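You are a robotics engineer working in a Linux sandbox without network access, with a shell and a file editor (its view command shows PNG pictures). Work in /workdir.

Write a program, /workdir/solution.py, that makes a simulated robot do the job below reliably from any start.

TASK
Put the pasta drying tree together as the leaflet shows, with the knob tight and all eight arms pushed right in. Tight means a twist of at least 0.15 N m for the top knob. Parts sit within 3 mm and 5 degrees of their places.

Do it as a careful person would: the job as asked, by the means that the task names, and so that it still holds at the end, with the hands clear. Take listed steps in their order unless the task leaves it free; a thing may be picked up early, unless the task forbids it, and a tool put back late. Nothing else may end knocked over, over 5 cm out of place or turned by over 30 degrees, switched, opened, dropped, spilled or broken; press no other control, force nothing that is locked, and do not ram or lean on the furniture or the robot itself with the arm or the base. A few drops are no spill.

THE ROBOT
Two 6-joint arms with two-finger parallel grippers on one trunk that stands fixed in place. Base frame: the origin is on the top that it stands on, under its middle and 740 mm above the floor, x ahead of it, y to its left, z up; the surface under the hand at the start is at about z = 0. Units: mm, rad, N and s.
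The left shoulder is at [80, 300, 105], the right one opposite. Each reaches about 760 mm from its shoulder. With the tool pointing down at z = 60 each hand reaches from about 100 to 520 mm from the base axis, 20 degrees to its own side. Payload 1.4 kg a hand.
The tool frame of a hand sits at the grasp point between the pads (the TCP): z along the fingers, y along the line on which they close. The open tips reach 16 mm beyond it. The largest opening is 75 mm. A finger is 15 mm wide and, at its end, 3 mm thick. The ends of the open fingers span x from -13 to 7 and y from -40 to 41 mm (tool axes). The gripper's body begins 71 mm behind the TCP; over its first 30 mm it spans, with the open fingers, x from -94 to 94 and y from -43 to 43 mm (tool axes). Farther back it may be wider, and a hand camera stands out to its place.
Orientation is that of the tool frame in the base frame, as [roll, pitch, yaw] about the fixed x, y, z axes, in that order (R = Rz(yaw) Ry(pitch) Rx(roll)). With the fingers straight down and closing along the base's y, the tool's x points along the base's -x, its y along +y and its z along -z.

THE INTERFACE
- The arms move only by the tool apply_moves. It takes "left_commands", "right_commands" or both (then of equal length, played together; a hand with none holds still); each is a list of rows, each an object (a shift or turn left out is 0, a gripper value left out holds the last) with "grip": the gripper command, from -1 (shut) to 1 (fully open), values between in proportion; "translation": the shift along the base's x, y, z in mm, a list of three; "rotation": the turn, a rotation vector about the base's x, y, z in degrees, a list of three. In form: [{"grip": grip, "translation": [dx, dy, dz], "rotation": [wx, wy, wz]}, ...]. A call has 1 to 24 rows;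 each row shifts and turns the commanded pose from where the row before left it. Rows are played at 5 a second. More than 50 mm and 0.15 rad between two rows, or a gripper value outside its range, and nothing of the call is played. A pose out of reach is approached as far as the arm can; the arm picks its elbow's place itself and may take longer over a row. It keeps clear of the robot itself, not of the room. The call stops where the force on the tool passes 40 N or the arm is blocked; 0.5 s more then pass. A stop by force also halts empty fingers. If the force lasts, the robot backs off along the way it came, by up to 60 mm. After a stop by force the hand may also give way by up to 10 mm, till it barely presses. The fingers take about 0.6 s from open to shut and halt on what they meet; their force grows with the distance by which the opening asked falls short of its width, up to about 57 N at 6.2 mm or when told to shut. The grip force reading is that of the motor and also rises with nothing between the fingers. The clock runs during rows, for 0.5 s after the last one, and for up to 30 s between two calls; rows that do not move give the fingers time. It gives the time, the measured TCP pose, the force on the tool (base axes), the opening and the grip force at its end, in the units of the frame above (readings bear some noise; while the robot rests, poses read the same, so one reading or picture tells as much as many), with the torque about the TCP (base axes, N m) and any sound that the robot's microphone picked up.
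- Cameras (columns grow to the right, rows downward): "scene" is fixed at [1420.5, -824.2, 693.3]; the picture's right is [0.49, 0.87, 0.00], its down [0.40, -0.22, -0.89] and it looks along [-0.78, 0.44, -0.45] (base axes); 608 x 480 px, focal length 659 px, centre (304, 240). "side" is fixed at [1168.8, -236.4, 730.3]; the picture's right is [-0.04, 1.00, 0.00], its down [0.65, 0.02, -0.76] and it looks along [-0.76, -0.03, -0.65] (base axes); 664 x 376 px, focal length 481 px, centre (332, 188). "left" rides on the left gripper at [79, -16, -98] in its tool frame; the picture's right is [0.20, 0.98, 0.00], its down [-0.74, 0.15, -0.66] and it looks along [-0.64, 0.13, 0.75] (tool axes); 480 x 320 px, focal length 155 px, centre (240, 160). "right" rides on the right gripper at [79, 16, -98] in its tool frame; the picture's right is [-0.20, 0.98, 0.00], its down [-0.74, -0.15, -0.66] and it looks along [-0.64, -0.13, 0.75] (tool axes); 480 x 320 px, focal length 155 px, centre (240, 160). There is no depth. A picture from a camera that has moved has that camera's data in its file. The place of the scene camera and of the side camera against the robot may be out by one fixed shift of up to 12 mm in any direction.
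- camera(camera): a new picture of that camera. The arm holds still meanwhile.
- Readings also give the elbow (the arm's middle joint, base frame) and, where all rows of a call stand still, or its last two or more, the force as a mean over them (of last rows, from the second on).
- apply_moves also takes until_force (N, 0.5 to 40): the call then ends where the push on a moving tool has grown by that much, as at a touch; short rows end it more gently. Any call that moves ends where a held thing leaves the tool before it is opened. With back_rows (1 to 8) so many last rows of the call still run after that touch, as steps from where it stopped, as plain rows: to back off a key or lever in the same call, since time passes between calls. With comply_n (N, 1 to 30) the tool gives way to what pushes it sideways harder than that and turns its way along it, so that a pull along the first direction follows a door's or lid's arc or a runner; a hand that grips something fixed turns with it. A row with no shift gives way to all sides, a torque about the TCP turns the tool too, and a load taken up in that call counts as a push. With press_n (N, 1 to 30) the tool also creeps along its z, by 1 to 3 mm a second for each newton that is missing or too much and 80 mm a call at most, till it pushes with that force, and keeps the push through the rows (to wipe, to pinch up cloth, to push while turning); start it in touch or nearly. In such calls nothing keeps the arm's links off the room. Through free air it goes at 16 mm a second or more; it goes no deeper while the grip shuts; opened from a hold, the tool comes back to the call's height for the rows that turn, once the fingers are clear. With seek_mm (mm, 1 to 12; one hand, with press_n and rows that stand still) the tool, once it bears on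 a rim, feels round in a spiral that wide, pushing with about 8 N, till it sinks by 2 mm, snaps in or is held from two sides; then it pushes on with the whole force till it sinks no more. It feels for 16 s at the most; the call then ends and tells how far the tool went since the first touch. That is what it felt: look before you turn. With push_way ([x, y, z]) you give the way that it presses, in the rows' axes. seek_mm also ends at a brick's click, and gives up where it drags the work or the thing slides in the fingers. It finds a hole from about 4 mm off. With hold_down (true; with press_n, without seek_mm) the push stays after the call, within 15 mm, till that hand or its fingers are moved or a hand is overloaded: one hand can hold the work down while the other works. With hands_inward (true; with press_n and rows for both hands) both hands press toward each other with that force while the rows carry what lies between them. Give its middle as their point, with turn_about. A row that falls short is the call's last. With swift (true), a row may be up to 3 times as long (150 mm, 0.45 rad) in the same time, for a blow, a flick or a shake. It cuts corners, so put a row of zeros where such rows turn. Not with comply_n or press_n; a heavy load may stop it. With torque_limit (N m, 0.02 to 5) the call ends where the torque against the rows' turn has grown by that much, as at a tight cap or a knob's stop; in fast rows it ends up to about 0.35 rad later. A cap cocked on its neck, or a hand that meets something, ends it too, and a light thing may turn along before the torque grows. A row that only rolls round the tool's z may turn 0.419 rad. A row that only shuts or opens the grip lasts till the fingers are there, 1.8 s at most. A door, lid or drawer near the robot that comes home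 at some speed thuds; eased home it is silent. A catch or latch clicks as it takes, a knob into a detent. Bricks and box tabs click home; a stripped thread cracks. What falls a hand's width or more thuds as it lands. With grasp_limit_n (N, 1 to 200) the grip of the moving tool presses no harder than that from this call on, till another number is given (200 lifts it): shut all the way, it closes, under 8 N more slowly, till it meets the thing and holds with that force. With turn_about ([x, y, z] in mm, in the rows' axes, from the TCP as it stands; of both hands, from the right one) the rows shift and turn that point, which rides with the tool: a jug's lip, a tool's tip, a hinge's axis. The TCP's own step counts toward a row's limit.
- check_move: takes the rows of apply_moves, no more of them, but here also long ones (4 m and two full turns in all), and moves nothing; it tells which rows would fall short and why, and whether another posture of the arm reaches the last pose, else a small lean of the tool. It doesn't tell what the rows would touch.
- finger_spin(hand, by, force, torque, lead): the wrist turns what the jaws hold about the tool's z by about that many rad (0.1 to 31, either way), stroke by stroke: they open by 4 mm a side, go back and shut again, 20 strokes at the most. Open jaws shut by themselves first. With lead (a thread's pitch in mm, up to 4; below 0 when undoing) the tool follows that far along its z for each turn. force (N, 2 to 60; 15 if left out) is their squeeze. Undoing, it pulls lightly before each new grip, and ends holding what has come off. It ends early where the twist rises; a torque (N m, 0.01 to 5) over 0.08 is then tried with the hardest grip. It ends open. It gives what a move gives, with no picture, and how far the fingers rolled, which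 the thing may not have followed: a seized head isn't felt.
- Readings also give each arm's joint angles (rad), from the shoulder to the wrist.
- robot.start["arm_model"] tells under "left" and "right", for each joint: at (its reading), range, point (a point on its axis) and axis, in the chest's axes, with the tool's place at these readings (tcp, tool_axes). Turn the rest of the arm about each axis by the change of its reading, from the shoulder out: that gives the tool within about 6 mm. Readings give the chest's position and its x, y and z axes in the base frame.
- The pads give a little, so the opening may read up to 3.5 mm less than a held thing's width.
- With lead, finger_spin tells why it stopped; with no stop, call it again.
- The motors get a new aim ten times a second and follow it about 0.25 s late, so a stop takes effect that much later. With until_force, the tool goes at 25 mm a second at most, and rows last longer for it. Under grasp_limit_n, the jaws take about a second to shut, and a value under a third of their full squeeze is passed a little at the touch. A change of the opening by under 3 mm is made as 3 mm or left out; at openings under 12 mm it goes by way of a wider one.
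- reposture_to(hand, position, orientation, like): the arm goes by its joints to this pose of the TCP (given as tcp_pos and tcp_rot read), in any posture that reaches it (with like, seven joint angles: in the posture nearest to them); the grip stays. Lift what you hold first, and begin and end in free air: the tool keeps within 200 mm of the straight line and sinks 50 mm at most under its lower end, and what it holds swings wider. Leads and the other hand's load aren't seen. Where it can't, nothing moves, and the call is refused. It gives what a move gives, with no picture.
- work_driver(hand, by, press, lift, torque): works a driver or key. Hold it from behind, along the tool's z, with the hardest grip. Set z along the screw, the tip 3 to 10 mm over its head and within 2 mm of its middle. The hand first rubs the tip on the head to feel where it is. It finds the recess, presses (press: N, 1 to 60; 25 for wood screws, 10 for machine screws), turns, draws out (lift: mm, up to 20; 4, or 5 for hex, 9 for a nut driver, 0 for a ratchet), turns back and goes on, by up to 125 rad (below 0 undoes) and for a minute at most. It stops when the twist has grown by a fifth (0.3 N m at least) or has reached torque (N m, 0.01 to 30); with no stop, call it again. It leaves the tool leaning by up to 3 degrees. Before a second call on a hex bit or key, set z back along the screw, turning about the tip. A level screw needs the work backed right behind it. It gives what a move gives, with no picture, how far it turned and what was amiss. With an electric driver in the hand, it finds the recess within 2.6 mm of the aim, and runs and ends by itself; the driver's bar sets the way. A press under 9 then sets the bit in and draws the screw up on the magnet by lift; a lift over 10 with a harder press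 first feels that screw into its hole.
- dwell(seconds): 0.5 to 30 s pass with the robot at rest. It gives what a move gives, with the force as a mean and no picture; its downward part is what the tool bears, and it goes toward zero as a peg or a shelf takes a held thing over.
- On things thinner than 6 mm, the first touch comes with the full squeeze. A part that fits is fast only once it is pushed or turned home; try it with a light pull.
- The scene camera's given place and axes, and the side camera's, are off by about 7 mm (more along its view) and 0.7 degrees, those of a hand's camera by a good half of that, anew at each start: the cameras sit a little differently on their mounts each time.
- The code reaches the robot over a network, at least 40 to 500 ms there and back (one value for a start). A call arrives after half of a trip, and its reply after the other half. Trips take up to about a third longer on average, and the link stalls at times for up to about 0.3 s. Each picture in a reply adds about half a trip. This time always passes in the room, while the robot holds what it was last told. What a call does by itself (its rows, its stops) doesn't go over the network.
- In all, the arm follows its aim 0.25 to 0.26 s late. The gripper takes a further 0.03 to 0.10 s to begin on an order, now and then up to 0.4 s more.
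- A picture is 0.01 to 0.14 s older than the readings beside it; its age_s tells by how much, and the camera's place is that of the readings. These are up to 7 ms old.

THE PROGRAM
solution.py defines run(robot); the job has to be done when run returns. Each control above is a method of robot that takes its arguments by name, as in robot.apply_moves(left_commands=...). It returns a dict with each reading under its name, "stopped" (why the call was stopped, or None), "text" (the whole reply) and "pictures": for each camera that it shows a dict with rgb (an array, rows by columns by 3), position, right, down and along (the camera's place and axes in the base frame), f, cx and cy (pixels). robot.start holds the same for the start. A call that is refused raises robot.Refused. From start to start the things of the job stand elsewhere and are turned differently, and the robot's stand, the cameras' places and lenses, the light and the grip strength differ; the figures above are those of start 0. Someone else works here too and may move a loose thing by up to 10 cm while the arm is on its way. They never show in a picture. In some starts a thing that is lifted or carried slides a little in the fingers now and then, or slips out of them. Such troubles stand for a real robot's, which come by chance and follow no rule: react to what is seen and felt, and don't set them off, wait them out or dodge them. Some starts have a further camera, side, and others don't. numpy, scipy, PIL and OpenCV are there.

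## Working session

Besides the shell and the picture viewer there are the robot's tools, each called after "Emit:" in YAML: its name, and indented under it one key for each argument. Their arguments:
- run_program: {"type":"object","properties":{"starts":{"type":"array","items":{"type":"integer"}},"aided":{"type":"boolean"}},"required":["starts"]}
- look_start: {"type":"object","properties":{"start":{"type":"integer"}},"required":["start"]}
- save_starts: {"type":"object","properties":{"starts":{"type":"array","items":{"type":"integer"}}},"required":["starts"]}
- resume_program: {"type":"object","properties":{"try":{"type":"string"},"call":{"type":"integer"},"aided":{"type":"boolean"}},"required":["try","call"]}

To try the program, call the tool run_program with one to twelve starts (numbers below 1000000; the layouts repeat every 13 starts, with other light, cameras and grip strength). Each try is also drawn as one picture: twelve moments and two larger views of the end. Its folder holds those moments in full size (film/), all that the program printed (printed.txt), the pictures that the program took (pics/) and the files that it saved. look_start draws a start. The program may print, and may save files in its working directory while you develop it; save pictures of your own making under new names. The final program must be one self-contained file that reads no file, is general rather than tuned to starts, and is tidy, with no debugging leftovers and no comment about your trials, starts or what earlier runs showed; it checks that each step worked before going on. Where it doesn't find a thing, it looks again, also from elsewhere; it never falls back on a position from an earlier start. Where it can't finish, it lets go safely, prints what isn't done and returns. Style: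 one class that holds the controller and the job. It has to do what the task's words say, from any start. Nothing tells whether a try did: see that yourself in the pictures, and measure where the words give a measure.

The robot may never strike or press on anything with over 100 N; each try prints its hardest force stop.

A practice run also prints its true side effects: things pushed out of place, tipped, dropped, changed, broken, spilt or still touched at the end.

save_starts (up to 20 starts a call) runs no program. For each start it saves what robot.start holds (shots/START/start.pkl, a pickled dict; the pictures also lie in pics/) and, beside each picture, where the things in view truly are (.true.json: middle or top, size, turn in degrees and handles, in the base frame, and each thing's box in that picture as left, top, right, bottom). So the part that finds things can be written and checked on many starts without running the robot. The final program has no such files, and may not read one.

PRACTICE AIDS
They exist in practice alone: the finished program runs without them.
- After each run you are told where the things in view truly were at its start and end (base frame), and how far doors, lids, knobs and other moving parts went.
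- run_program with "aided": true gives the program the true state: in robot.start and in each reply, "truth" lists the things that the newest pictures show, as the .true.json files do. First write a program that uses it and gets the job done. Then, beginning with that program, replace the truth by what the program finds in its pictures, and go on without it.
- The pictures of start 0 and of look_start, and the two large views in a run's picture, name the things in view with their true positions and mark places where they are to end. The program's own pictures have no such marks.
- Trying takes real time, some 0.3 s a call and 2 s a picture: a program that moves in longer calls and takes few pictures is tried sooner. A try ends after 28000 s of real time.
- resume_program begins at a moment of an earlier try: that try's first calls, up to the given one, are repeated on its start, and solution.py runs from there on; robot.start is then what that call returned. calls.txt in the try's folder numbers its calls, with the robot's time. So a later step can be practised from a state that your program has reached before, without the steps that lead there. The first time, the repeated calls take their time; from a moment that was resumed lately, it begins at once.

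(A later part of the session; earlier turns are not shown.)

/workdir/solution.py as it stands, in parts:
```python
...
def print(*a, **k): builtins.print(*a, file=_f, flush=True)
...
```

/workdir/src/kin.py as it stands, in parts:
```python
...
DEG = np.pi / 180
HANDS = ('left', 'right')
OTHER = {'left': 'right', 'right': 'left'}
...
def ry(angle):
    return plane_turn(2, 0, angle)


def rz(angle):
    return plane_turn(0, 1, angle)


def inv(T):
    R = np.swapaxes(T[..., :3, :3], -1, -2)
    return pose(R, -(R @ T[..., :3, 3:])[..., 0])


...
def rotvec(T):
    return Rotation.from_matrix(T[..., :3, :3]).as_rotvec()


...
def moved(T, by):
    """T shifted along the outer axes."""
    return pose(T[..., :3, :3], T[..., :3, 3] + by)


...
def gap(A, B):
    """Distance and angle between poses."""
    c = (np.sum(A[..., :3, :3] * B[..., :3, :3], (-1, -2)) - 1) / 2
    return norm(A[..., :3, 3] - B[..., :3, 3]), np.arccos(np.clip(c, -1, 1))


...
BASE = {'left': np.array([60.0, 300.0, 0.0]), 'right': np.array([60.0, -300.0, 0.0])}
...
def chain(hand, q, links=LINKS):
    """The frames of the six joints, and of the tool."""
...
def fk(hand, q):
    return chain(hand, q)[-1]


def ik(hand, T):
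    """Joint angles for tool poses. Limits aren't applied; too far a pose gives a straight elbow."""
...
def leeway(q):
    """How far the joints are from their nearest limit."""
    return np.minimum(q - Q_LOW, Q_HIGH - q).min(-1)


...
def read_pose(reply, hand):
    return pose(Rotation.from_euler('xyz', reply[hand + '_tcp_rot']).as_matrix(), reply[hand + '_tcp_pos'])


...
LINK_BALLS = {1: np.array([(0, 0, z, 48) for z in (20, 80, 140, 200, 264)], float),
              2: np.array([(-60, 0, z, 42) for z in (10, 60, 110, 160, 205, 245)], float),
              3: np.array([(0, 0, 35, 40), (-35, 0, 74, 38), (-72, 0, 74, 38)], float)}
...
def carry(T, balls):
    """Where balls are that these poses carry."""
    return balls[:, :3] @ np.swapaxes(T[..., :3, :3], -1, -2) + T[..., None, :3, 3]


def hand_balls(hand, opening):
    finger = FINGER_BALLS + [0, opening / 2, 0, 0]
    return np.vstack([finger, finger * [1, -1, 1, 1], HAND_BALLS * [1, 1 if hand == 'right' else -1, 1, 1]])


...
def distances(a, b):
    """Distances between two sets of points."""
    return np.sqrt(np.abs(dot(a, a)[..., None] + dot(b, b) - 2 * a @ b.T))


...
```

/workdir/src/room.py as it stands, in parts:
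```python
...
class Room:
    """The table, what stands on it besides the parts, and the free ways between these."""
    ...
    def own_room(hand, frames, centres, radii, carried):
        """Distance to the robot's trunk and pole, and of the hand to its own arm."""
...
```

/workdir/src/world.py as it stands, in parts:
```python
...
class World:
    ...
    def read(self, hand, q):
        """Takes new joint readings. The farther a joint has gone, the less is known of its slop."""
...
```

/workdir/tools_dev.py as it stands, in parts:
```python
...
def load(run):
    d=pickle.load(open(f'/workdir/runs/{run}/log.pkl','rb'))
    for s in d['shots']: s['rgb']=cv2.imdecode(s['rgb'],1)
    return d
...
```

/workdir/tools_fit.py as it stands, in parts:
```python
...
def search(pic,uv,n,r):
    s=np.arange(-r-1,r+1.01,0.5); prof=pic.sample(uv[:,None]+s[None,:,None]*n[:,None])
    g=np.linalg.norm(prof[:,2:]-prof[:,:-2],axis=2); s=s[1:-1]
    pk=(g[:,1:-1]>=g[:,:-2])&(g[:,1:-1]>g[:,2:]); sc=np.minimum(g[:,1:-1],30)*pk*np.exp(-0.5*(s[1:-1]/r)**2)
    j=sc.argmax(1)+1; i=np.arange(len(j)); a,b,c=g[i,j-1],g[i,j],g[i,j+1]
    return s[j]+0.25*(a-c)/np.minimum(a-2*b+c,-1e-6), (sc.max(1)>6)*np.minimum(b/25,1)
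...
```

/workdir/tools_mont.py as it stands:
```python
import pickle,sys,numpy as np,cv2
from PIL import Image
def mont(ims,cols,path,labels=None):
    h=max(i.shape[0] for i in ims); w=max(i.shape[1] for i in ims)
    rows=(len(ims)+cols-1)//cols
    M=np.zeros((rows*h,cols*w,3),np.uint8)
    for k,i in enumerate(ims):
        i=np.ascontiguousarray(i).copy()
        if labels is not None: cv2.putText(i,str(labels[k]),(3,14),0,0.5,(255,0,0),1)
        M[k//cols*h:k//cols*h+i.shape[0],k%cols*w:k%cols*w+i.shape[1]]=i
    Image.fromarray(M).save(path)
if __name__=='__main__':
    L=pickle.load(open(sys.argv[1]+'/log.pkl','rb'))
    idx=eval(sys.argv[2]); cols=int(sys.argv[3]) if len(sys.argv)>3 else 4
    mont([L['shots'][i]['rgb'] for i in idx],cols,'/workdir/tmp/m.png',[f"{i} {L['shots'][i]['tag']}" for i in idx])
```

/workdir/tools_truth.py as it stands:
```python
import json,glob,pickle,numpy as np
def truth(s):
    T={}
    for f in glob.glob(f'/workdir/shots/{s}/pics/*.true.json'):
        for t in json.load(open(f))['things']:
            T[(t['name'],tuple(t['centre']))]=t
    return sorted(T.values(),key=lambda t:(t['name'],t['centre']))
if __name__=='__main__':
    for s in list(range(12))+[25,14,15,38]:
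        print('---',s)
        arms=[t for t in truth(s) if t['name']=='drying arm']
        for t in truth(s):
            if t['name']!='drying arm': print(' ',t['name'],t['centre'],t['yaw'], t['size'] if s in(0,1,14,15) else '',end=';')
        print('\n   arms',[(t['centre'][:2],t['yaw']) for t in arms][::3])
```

```bash
cd /workdir && cat > src/x6.py <<'E'

import pickle, time
def balls(hand, q, opening=75):
    frames = chain(hand, q)
    groups = [(frames[6], hand_balls(hand, opening))] + [(frames[i], b) for i, b in LINK_BALLS.items()]
    return frames, np.concatenate([carry(T, b) for T, b in groups], -2), np.concatenate([b[:, 3] for _, b in groups])
def own(hand, q):
    frames, c, r = balls(hand, q)
    return Room.own_room(hand, frames, c, r, len(hand_balls(hand, 75)))
def cross(hand, q, qo):
    _, c, r = balls(hand, q); _, co, ro = balls(OTHER[hand], qo)
    return (distances(c, co) - r[:, None] - ro).min((1, 2))
def run(robot):
    rng = np.random.default_rng(int(abs(robot.start['left_tcp_pos'][0] * 1000 + robot.start['right_tcp_pos'][1] * 77)))
    q0 = {h: ik(h, read_pose(robot.start, h)) for h in HANDS}; out = []; t0 = time.time()
    def sample(hand, centre, spread, n=3000):
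        p = centre + spread * rng.standard_normal((n, 3)); p[:, 2] = np.abs(p[:, 2])
        T = moved(rz(rng.uniform(0, 6.3, n)) @ ry(np.pi - rng.uniform(0, 1.9, n) * rng.uniform(0.3, 1, n)) @ rz(rng.uniform(0, 6.3, n)), p)
        q = ik(hand, T); return q[(leeway(q) > 0.12) & (q[:, 2] > 0.6)]
    def rows(hand, q):
        P = fk(hand, np.vstack([q0[hand], q])); turns = rotvec(P[1:] @ inv(P[:-1])) / DEG
        return [{'translation': s.tolist(), 'rotation': t.tolist()} for s, t in zip(np.diff(P[:, :3, 3], axis=0), turns)]
    while len(out) < 1800 and time.time() - t0 < 700:
        hand = HANDS[rng.integers(2)]; o = OTHER[hand]; kind = rng.integers(5)
        qo = q0[o]
        if kind < 3:
            Q = sample(hand, [np.array([0, 0, 20.]), np.array([0, 0, 20.]), BASE[hand]][kind], np.array([110, 130, [30, 200, 120][kind]]), 600)
            f = lambda q: np.minimum(own(hand, q), cross(hand, q, qo) - 30)
        else:
            Qo = sample(o, np.array([320, -90, 230.]), np.array([110, 110, 100]), 100)
            if not len(Qo): continue
            qo = Qo[0]
            if own(o, np.linspace(q0[o], qo, 10)).min() < 30: continue
            Q = sample(hand, np.array([320, -90, 230.]), np.array([110, 110, 100]), 300)
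            f = lambda q: np.minimum(own(hand, q) - 10, cross(hand, q, qo))
        if not len(Q): continue
        c = f(Q); bad = Q[(c < 5) & (c > -25)]
        if not len(bad): continue
        goal = bad[0]
        S = goal + rng.standard_normal((60, 6)) * [.2, .2, .25, .3, .3, .4]; S = S[leeway(S) > 0.12]
        if not len(S): continue
        S = S[f(S) > 45]
        for s in S[:4]:
            lead = np.linspace(q0[hand], s, 11)[1:]
            if f(lead).min() > 32: break
        else: continue
        q = np.vstack([lead, np.linspace(s, goal, 15)[1:]]); qos = np.vstack([np.linspace(q0[o], qo, 8)[1:], np.tile(qo, (17, 1))])
        kw = {hand + '_commands': rows(hand, q)}
        if kind > 2: kw[o + '_commands'] = rows(o, qos)
        try: text = robot.check_move(**kw)['text']
        except robot.Refused as e: text = 'REFUSED ' + str(e)
        out.append((hand, kind, q, qos, text))
    pickle.dump(out, open('self.pkl', 'wb')); print(len(out), time.time() - t0)
E
cd src && cat kin.py shapes.py picture.py finder.py world.py room.py x6.py > ../solution.py && cd .. && cat > tmp/t.py <<'E'
exec(open('/workdir/solution.py').read())
import os; os.chdir('/workdir/tmp')
class R:
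    start=pickle.load(open('/workdir/shots/4/start.pkl','rb')); Refused=KeyError; n=0
    def check_move(self,**k):
        self.n+=1
        if self.n==50: print(time.time()-t0); raise SystemExit
        return {'text':''}
t0=time.time(); run(R())
E
./py tmp/t.py
```

```text
1.2772488594055176
```

Emit:
run_program:
  starts: [0,4,6,9]

```text
start 0: the program ran to its end; ended at 223 s after 1800 calls; force stops 0; side effects: none; picture: runs/035_start0/film.png
truly, at the start (base frame, mm): lower cross foot middle [310.0, -325.0, 15.0], turned 78.0 degrees; upper cross foot middle [256.0, -39.0, 15.0], turned -86.0 degrees; pasta tree post middle [519.0, -335.0, 14.0], turned 142.0 degrees; pale hub middle [407.0, -185.0, 13.0], turned -136.0 degrees; drying arm middle [671.0, -428.0, 18.0], turned 138.0 degrees; drying arm middle [647.0, -406.0, 18.0], turned 138.0 degrees; drying arm middle [624.0, -384.0, 18.0], turned 138.0 degrees; drying arm middle [600.0, -363.0, 18.0], turned 138.0 degrees; dark hub middle [547.0, -530.0, 13.0], turned -1.0 degrees; drying arm middle [153.0, 82.0, 18.0], turned 144.0 degrees; drying arm middle [128.0, 101.0, 18.0], turned 144.0 degrees; drying arm middle [102.0, 120.0, 18.0], turned 144.0 degrees; drying arm middle [76.0, 139.0, 18.0], turned 144.0 degrees; spacer collar middle [185.0, -179.0, 15.0], turned -51.0 degrees; top knob middle [19.0, 167.0, 18.0], turned -118.0 degrees; leaflet middle [426.0, -649.0, 133.0], turned 134.0 degrees
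truly, at the end (base frame, mm): lower cross foot middle [310.0, -325.0, 15.0], turned 78.0 degrees; upper cross foot middle [256.0, -39.0, 15.0], turned -86.0 degrees; pasta tree post middle [519.0, -335.0, 14.0], turned 142.0 degrees; pale hub middle [407.0, -185.0, 13.0], turned -136.0 degrees; drying arm middle [671.0, -428.0, 18.0], turned 138.0 degrees; drying arm middle [647.0, -406.0, 18.0], turned 138.0 degrees; drying arm middle [624.0, -384.0, 18.0], turned 138.0 degrees; drying arm middle [600.0, -363.0, 18.0], turned 138.0 degrees; dark hub middle [547.0, -530.0, 13.0], turned -1.0 degrees; drying arm middle [153.0, 82.0, 18.0], turned 144.0 degrees; drying arm middle [128.0, 101.0, 18.0], turned 144.0 degrees; drying arm middle [102.0, 120.0, 18.0], turned 144.0 degrees; drying arm middle [76.0, 139.0, 18.0], turned 144.0 degrees; spacer collar middle [185.0, -179.0, 15.0], turned -51.0 degrees; top knob middle [19.0, 167.0, 18.0], turned -118.0 degrees; leaflet middle [426.0, -649.0, 133.0], turned 134.0 degrees
1800 402.7301940917969

start 4: the program ran to its end; ended at 558 s after 1800 calls; force stops 0; side effects: none; picture: runs/035_start4/film.png
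truly, at the start (base frame, mm): lower cross foot middle [258.0, -188.0, 15.0], turned 29.0 degrees; upper cross foot middle [237.0, -33.0, 15.0], turned -169.0 degrees; pasta tree post middle [213.0, -524.0, 14.0], turned 80.0 degrees; pale hub middle [210.0, -359.0, 13.0], turned -81.0 degrees; drying arm middle [286.0, -733.0, 18.0], turned 102.0 degrees; drying arm middle [280.0, -701.0, 18.0], turned 102.0 degrees; drying arm middle [273.0, -670.0, 18.0], turned 102.0 degrees; drying arm middle [266.0, -639.0, 18.0], turned 102.0 degrees; dark hub middle [138.0, -751.0, 13.0], turned -150.0 degrees; drying arm middle [276.0, 57.0, 18.0], turned 95.0 degrees; drying arm middle [273.0, 89.0, 18.0], turned 95.0 degrees; drying arm middle [270.0, 121.0, 18.0], turned 95.0 degrees; drying arm middle [267.0, 153.0, 18.0], turned 95.0 degrees; spacer collar middle [104.0, 97.0, 15.0], turned 165.0 degrees; top knob middle [311.0, 218.0, 18.0], turned 149.0 degrees; dowel rest middle [272.0, 104.0, 8.0], turned -175.0 degrees
truly, at the end (base frame, mm): lower cross foot middle [258.0, -188.0, 15.0], turned 29.0 degrees; upper cross foot middle [237.0, -33.0, 15.0], turned -169.0 degrees; pasta tree post middle [213.0, -524.0, 14.0], turned 80.0 degrees; pale hub middle [210.0, -359.0, 13.0], turned -81.0 degrees; drying arm middle [286.0, -733.0, 18.0], turned 102.0 degrees; drying arm middle [280.0, -701.0, 18.0], turned 102.0 degrees; drying arm middle [273.0, -670.0, 18.0], turned 102.0 degrees; drying arm middle [266.0, -639.0, 18.0], turned 102.0 degrees; dark hub middle [138.0, -751.0, 13.0], turned -150.0 degrees; drying arm middle [276.0, 57.0, 18.0], turned 95.0 degrees; drying arm middle [273.0, 89.0, 18.0], turned 95.0 degrees; drying arm middle [270.0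, 121.0, 18.0], turned 95.0 degrees; drying arm middle [267.0, 153.0, 18.0], turned 95.0 degrees; spacer collar middle [104.0, 97.0, 15.0], turned 165.0 degrees; top knob middle [311.0, 218.0, 18.0], turned 149.0 degrees; dowel rest middle [272.0, 104.0, 8.0], turned -175.0 degrees
1800 593.0859112739563

start 6: the program ran to its end; ended at 356 s after 1800 calls; force stops 0; side effects: none; picture: runs/035_start6/film.png
truly, at the start (base frame, mm): lower cross foot middle [330.0, -207.0, 15.0], turned 65.0 degrees; upper cross foot middle [175.0, -54.0, 15.0], turned 46.0 degrees; pasta tree post middle [540.0, -335.0, 14.0], turned 132.0 degrees; pale hub middle [426.0, -310.0, 13.0], turned 37.0 degrees; drying arm middle [698.0, -412.0, 18.0], turned 122.0 degrees; drying arm middle [681.0, -385.0, 18.0], turned 122.0 degrees; drying arm middle [664.0, -358.0, 18.0], turned 122.0 degrees; drying arm middle [647.0, -331.0, 18.0], turned 122.0 degrees; dark hub middle [476.0, -547.0, 13.0], turned 38.0 degrees; drying arm middle [178.0, 42.0, 18.0], turned 129.0 degrees; drying arm middle [158.0, 66.0, 18.0], turned 129.0 degrees; drying arm middle [138.0, 91.0, 18.0], turned 129.0 degrees; drying arm middle [117.0, 116.0, 18.0], turned 129.0 degrees; spacer collar middle [38.0, 131.0, 15.0], turned 86.0 degrees; top knob middle [-146.0, 61.0, 18.0], turned -102.0 degrees; dowel rest middle [673.0, -372.0, 8.0], turned -148.0 degrees
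truly, at the end (base frame, mm): lower cross foot middle [330.0, -207.0, 15.0], turned 65.0 degrees; upper cross foot middle [175.0, -54.0, 15.0], turned 46.0 degrees; pasta tree post middle [540.0, -335.0, 14.0], turned 132.0 degrees; pale hub middle [426.0, -310.0, 13.0], turned 37.0 degrees; drying arm middle [698.0, -412.0, 18.0], turned 122.0 degrees; drying arm middle [681.0, -385.0, 18.0], turned 122.0 degrees; drying arm middle [664.0, -358.0, 18.0], turned 122.0 degrees; drying arm middle [647.0, -331.0, 18.0], turned 122.0 degrees; dark hub middle [476.0, -547.0, 13.0], turned 38.0 degrees; drying arm middle [178.0, 42.0, 18.0], turned 129.0 degrees; drying arm middle [158.0, 66.0, 18.0], turned 129.0 degrees; drying arm middle [138.0, 91.0, 18.0], turned 129.0 degrees; drying arm middle [117.0, 116.0, 18.0], turned 129.0 degrees; spacer collar middle [38.0, 131.0, 15.0], turned 86.0 degrees; top knob middle [-146.0, 61.0, 18.0], turned -102.0 degrees; dowel rest middle [673.0, -372.0, 8.0], turned -148.0 degrees
1800 474.8984248638153

start 9: the program ran to its end; ended at 181 s after 1800 calls; force stops 0; side effects: none; picture: runs/035_start9/film.png
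truly, at the start (base frame, mm): lower cross foot middle [276.0, -209.0, 15.0], turned 128.0 degrees; upper cross foot middle [223.0, -43.0, 15.0], turned -177.0 degrees; pasta tree post middle [249.0, -535.0, 14.0], turned 93.0 degrees; pale hub middle [57.0, -655.0, 13.0], turned 137.0 degrees; drying arm middle [273.0, -705.0, 18.0], turned 106.0 degrees; drying arm middle [264.0, -674.0, 18.0], turned 106.0 degrees; drying arm middle [255.0, -643.0, 18.0], turned 106.0 degrees; drying arm middle [246.0, -613.0, 18.0], turned 106.0 degrees; dark hub middle [206.0, -441.0, 13.0], turned -51.0 degrees; drying arm middle [285.0, 33.0, 18.0], turned 71.0 degrees; drying arm middle [295.0, 64.0, 18.0], turned 71.0 degrees; drying arm middle [306.0, 94.0, 18.0], turned 71.0 degrees; drying arm middle [316.0, 124.0, 18.0], turned 71.0 degrees; spacer collar middle [75.0, 51.0, 15.0], turned 22.0 degrees; top knob middle [124.0, 190.0, 18.0], turned 4.0 degrees; dowel rest middle [300.0, 78.0, 8.0], turned 161.0 degrees
truly, at the end (base frame, mm): lower cross foot middle [276.0, -209.0, 15.0], turned 128.0 degrees; upper cross foot middle [223.0, -43.0, 15.0], turned -177.0 degrees; pasta tree post middle [249.0, -535.0, 14.0], turned 93.0 degrees; pale hub middle [57.0, -655.0, 13.0], turned 137.0 degrees; drying arm middle [273.0, -705.0, 18.0], turned 106.0 degrees; drying arm middle [264.0, -674.0, 18.0], turned 106.0 degrees; drying arm middle [255.0, -643.0, 18.0], turned 106.0 degrees; drying arm middle [246.0, -613.0, 18.0], turned 106.0 degrees; dark hub middle [206.0, -441.0, 13.0], turned -51.0 degrees; drying arm middle [285.0, 33.0, 18.0], turned 71.0 degrees; drying arm middle [295.0, 64.0, 18.0], turned 71.0 degrees; drying arm middle [306.0, 94.0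, 18.0], turned 71.0 degrees; drying arm middle [316.0, 124.0, 18.0], turned 71.0 degrees; spacer collar middle [75.0, 51.0, 15.0], turned 22.0 degrees; top knob middle [124.0, 190.0, 18.0], turned 4.0 degrees; dowel rest middle [300.0, 78.0, 8.0], turned 161.0 degrees
1800 354.86302399635315
```

```bash
cd /workdir && cat > tmp/selfa.py <<'E'
exec(open('/workdir/tools_dev.py').read())
import re,glob
D=[x for f in glob.glob('/workdir/runs/035_*/self.pkl') for x in pickle.load(open(f,'rb'))]
B=[];F=[];cnt=Counter()
for hand,kind,q,qos,text in D:
    if OTHER[hand]+' hand would' in text and kind>2:
        mo=re.search(OTHER[hand]+r' hand would fall short: row (\d+)',text)
        if int(mo.group(1))<12: cnt['other early']+=1; continue
    m=re.search(hand+r' hand would fall short: row (\d+).*?\(row \d+: (.*?); short by ([\d.]+) mm and ([\d.]+) rad',text)
    qo=qos[-1]
    if not m:
        cnt[kind>2,'ok' if 'short' not in text and 'REFUSED' not in text else text[:40]]+=1
        if 'short' not in text and 'REFUSED' not in text: F+=[(hand,x,qo) for x in q[12:]]
        continue
    k=int(m.group(1))-1; why=m.group(2); cnt[kind>2,why[:36],k>10]+=1
    if k>10 and 'meet' in why:
        far,turn=gap(fk(hand,q[k-1]),fk(hand,q[k])); sh=max(float(m.group(3))/far,0) if far>turn*150 else float(m.group(4))/turn
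        if sh<=1.3: B.append((hand,q[k]+(q[k-1]-q[k])*min(sh,1),qo,why,q[k],q[k-1])); F+=[(hand,x,qo) for x in q[10:k]]
for k,v in cnt.most_common(16): print(k,v)
print(len(B),len(F)); pickle.dump((B,F),open('/workdir/tmp/selfd.pkl','wb'))
print([t for *_,t in D if 'other arm' in t][3])
E
./py tmp/selfa.py
```

```text
(np.False_, "the arm would meet the robot's body", True) 3275
(np.True_, 'the arm would meet the other arm', True) 1459
(np.True_, 'ok') 1331
(np.False_, 'ok') 1041
(np.True_, "the arm would meet the robot's body", True) 53
other early 13
(np.False_, 'the arm would meet the other arm', True) 11
(np.False_, "the arm would meet the robot's body", False) 9
(np.True_, 'the arm would meet the other arm', False) 4
(np.True_, "the arm can't take that pose from th", False) 2
(np.False_, "the arm can't take that pose from th", False) 1
(np.True_, "the arm would meet the robot's body", False) 1
4722 74656
right hand would fall short: row 22, 23, 24 (row 22: the arm would meet the other arm; short by 12.0 mm and 0.035 rad; another posture of the arm reaches the last pose)
```

```bash
cd /workdir; ls; wc -l src/*.py; cat mk.sh
```

```text
__pycache__
bak
lg
mk.sh
old
pics
py
runs
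shots
sm
solution.py
src
start0
tmp
tools_ba.py
tools_crop.py
tools_dev.py
tools_fit.py
tools_mont.py
tools_sheet.py
tools_truth.py
   192 src/arms.py
   314 src/control.py
    86 src/dev.py
    99 src/finder.py
   317 src/job.py
   272 src/kin.py
   116 src/knob.py
   160 src/picture.py
   202 src/room.py
   261 src/shapes.py
   352 src/world.py
    18 src/x1.py
    21 src/x2.py
    36 src/x3.py
    14 src/x4.py
    37 src/x5.py
    53 src/x6.py
  2550 total
#!/bin/bash
# mk.sh dev [checkpoint] | final
cd /workdir/src; ALL="kin.py shapes.py picture.py finder.py world.py room.py control.py job.py knob.py arms.py"
if [ "$1" = final ]; then cat $ALL | grep -v ' #D$' > ../solution.py
else cat $ALL dev.py > ../solution.py; [ -n "$2" ] && echo "RESUME = '/workdir/runs/$2'" >> ../solution.py; fi
python3 -m py_compile ../solution.py
```

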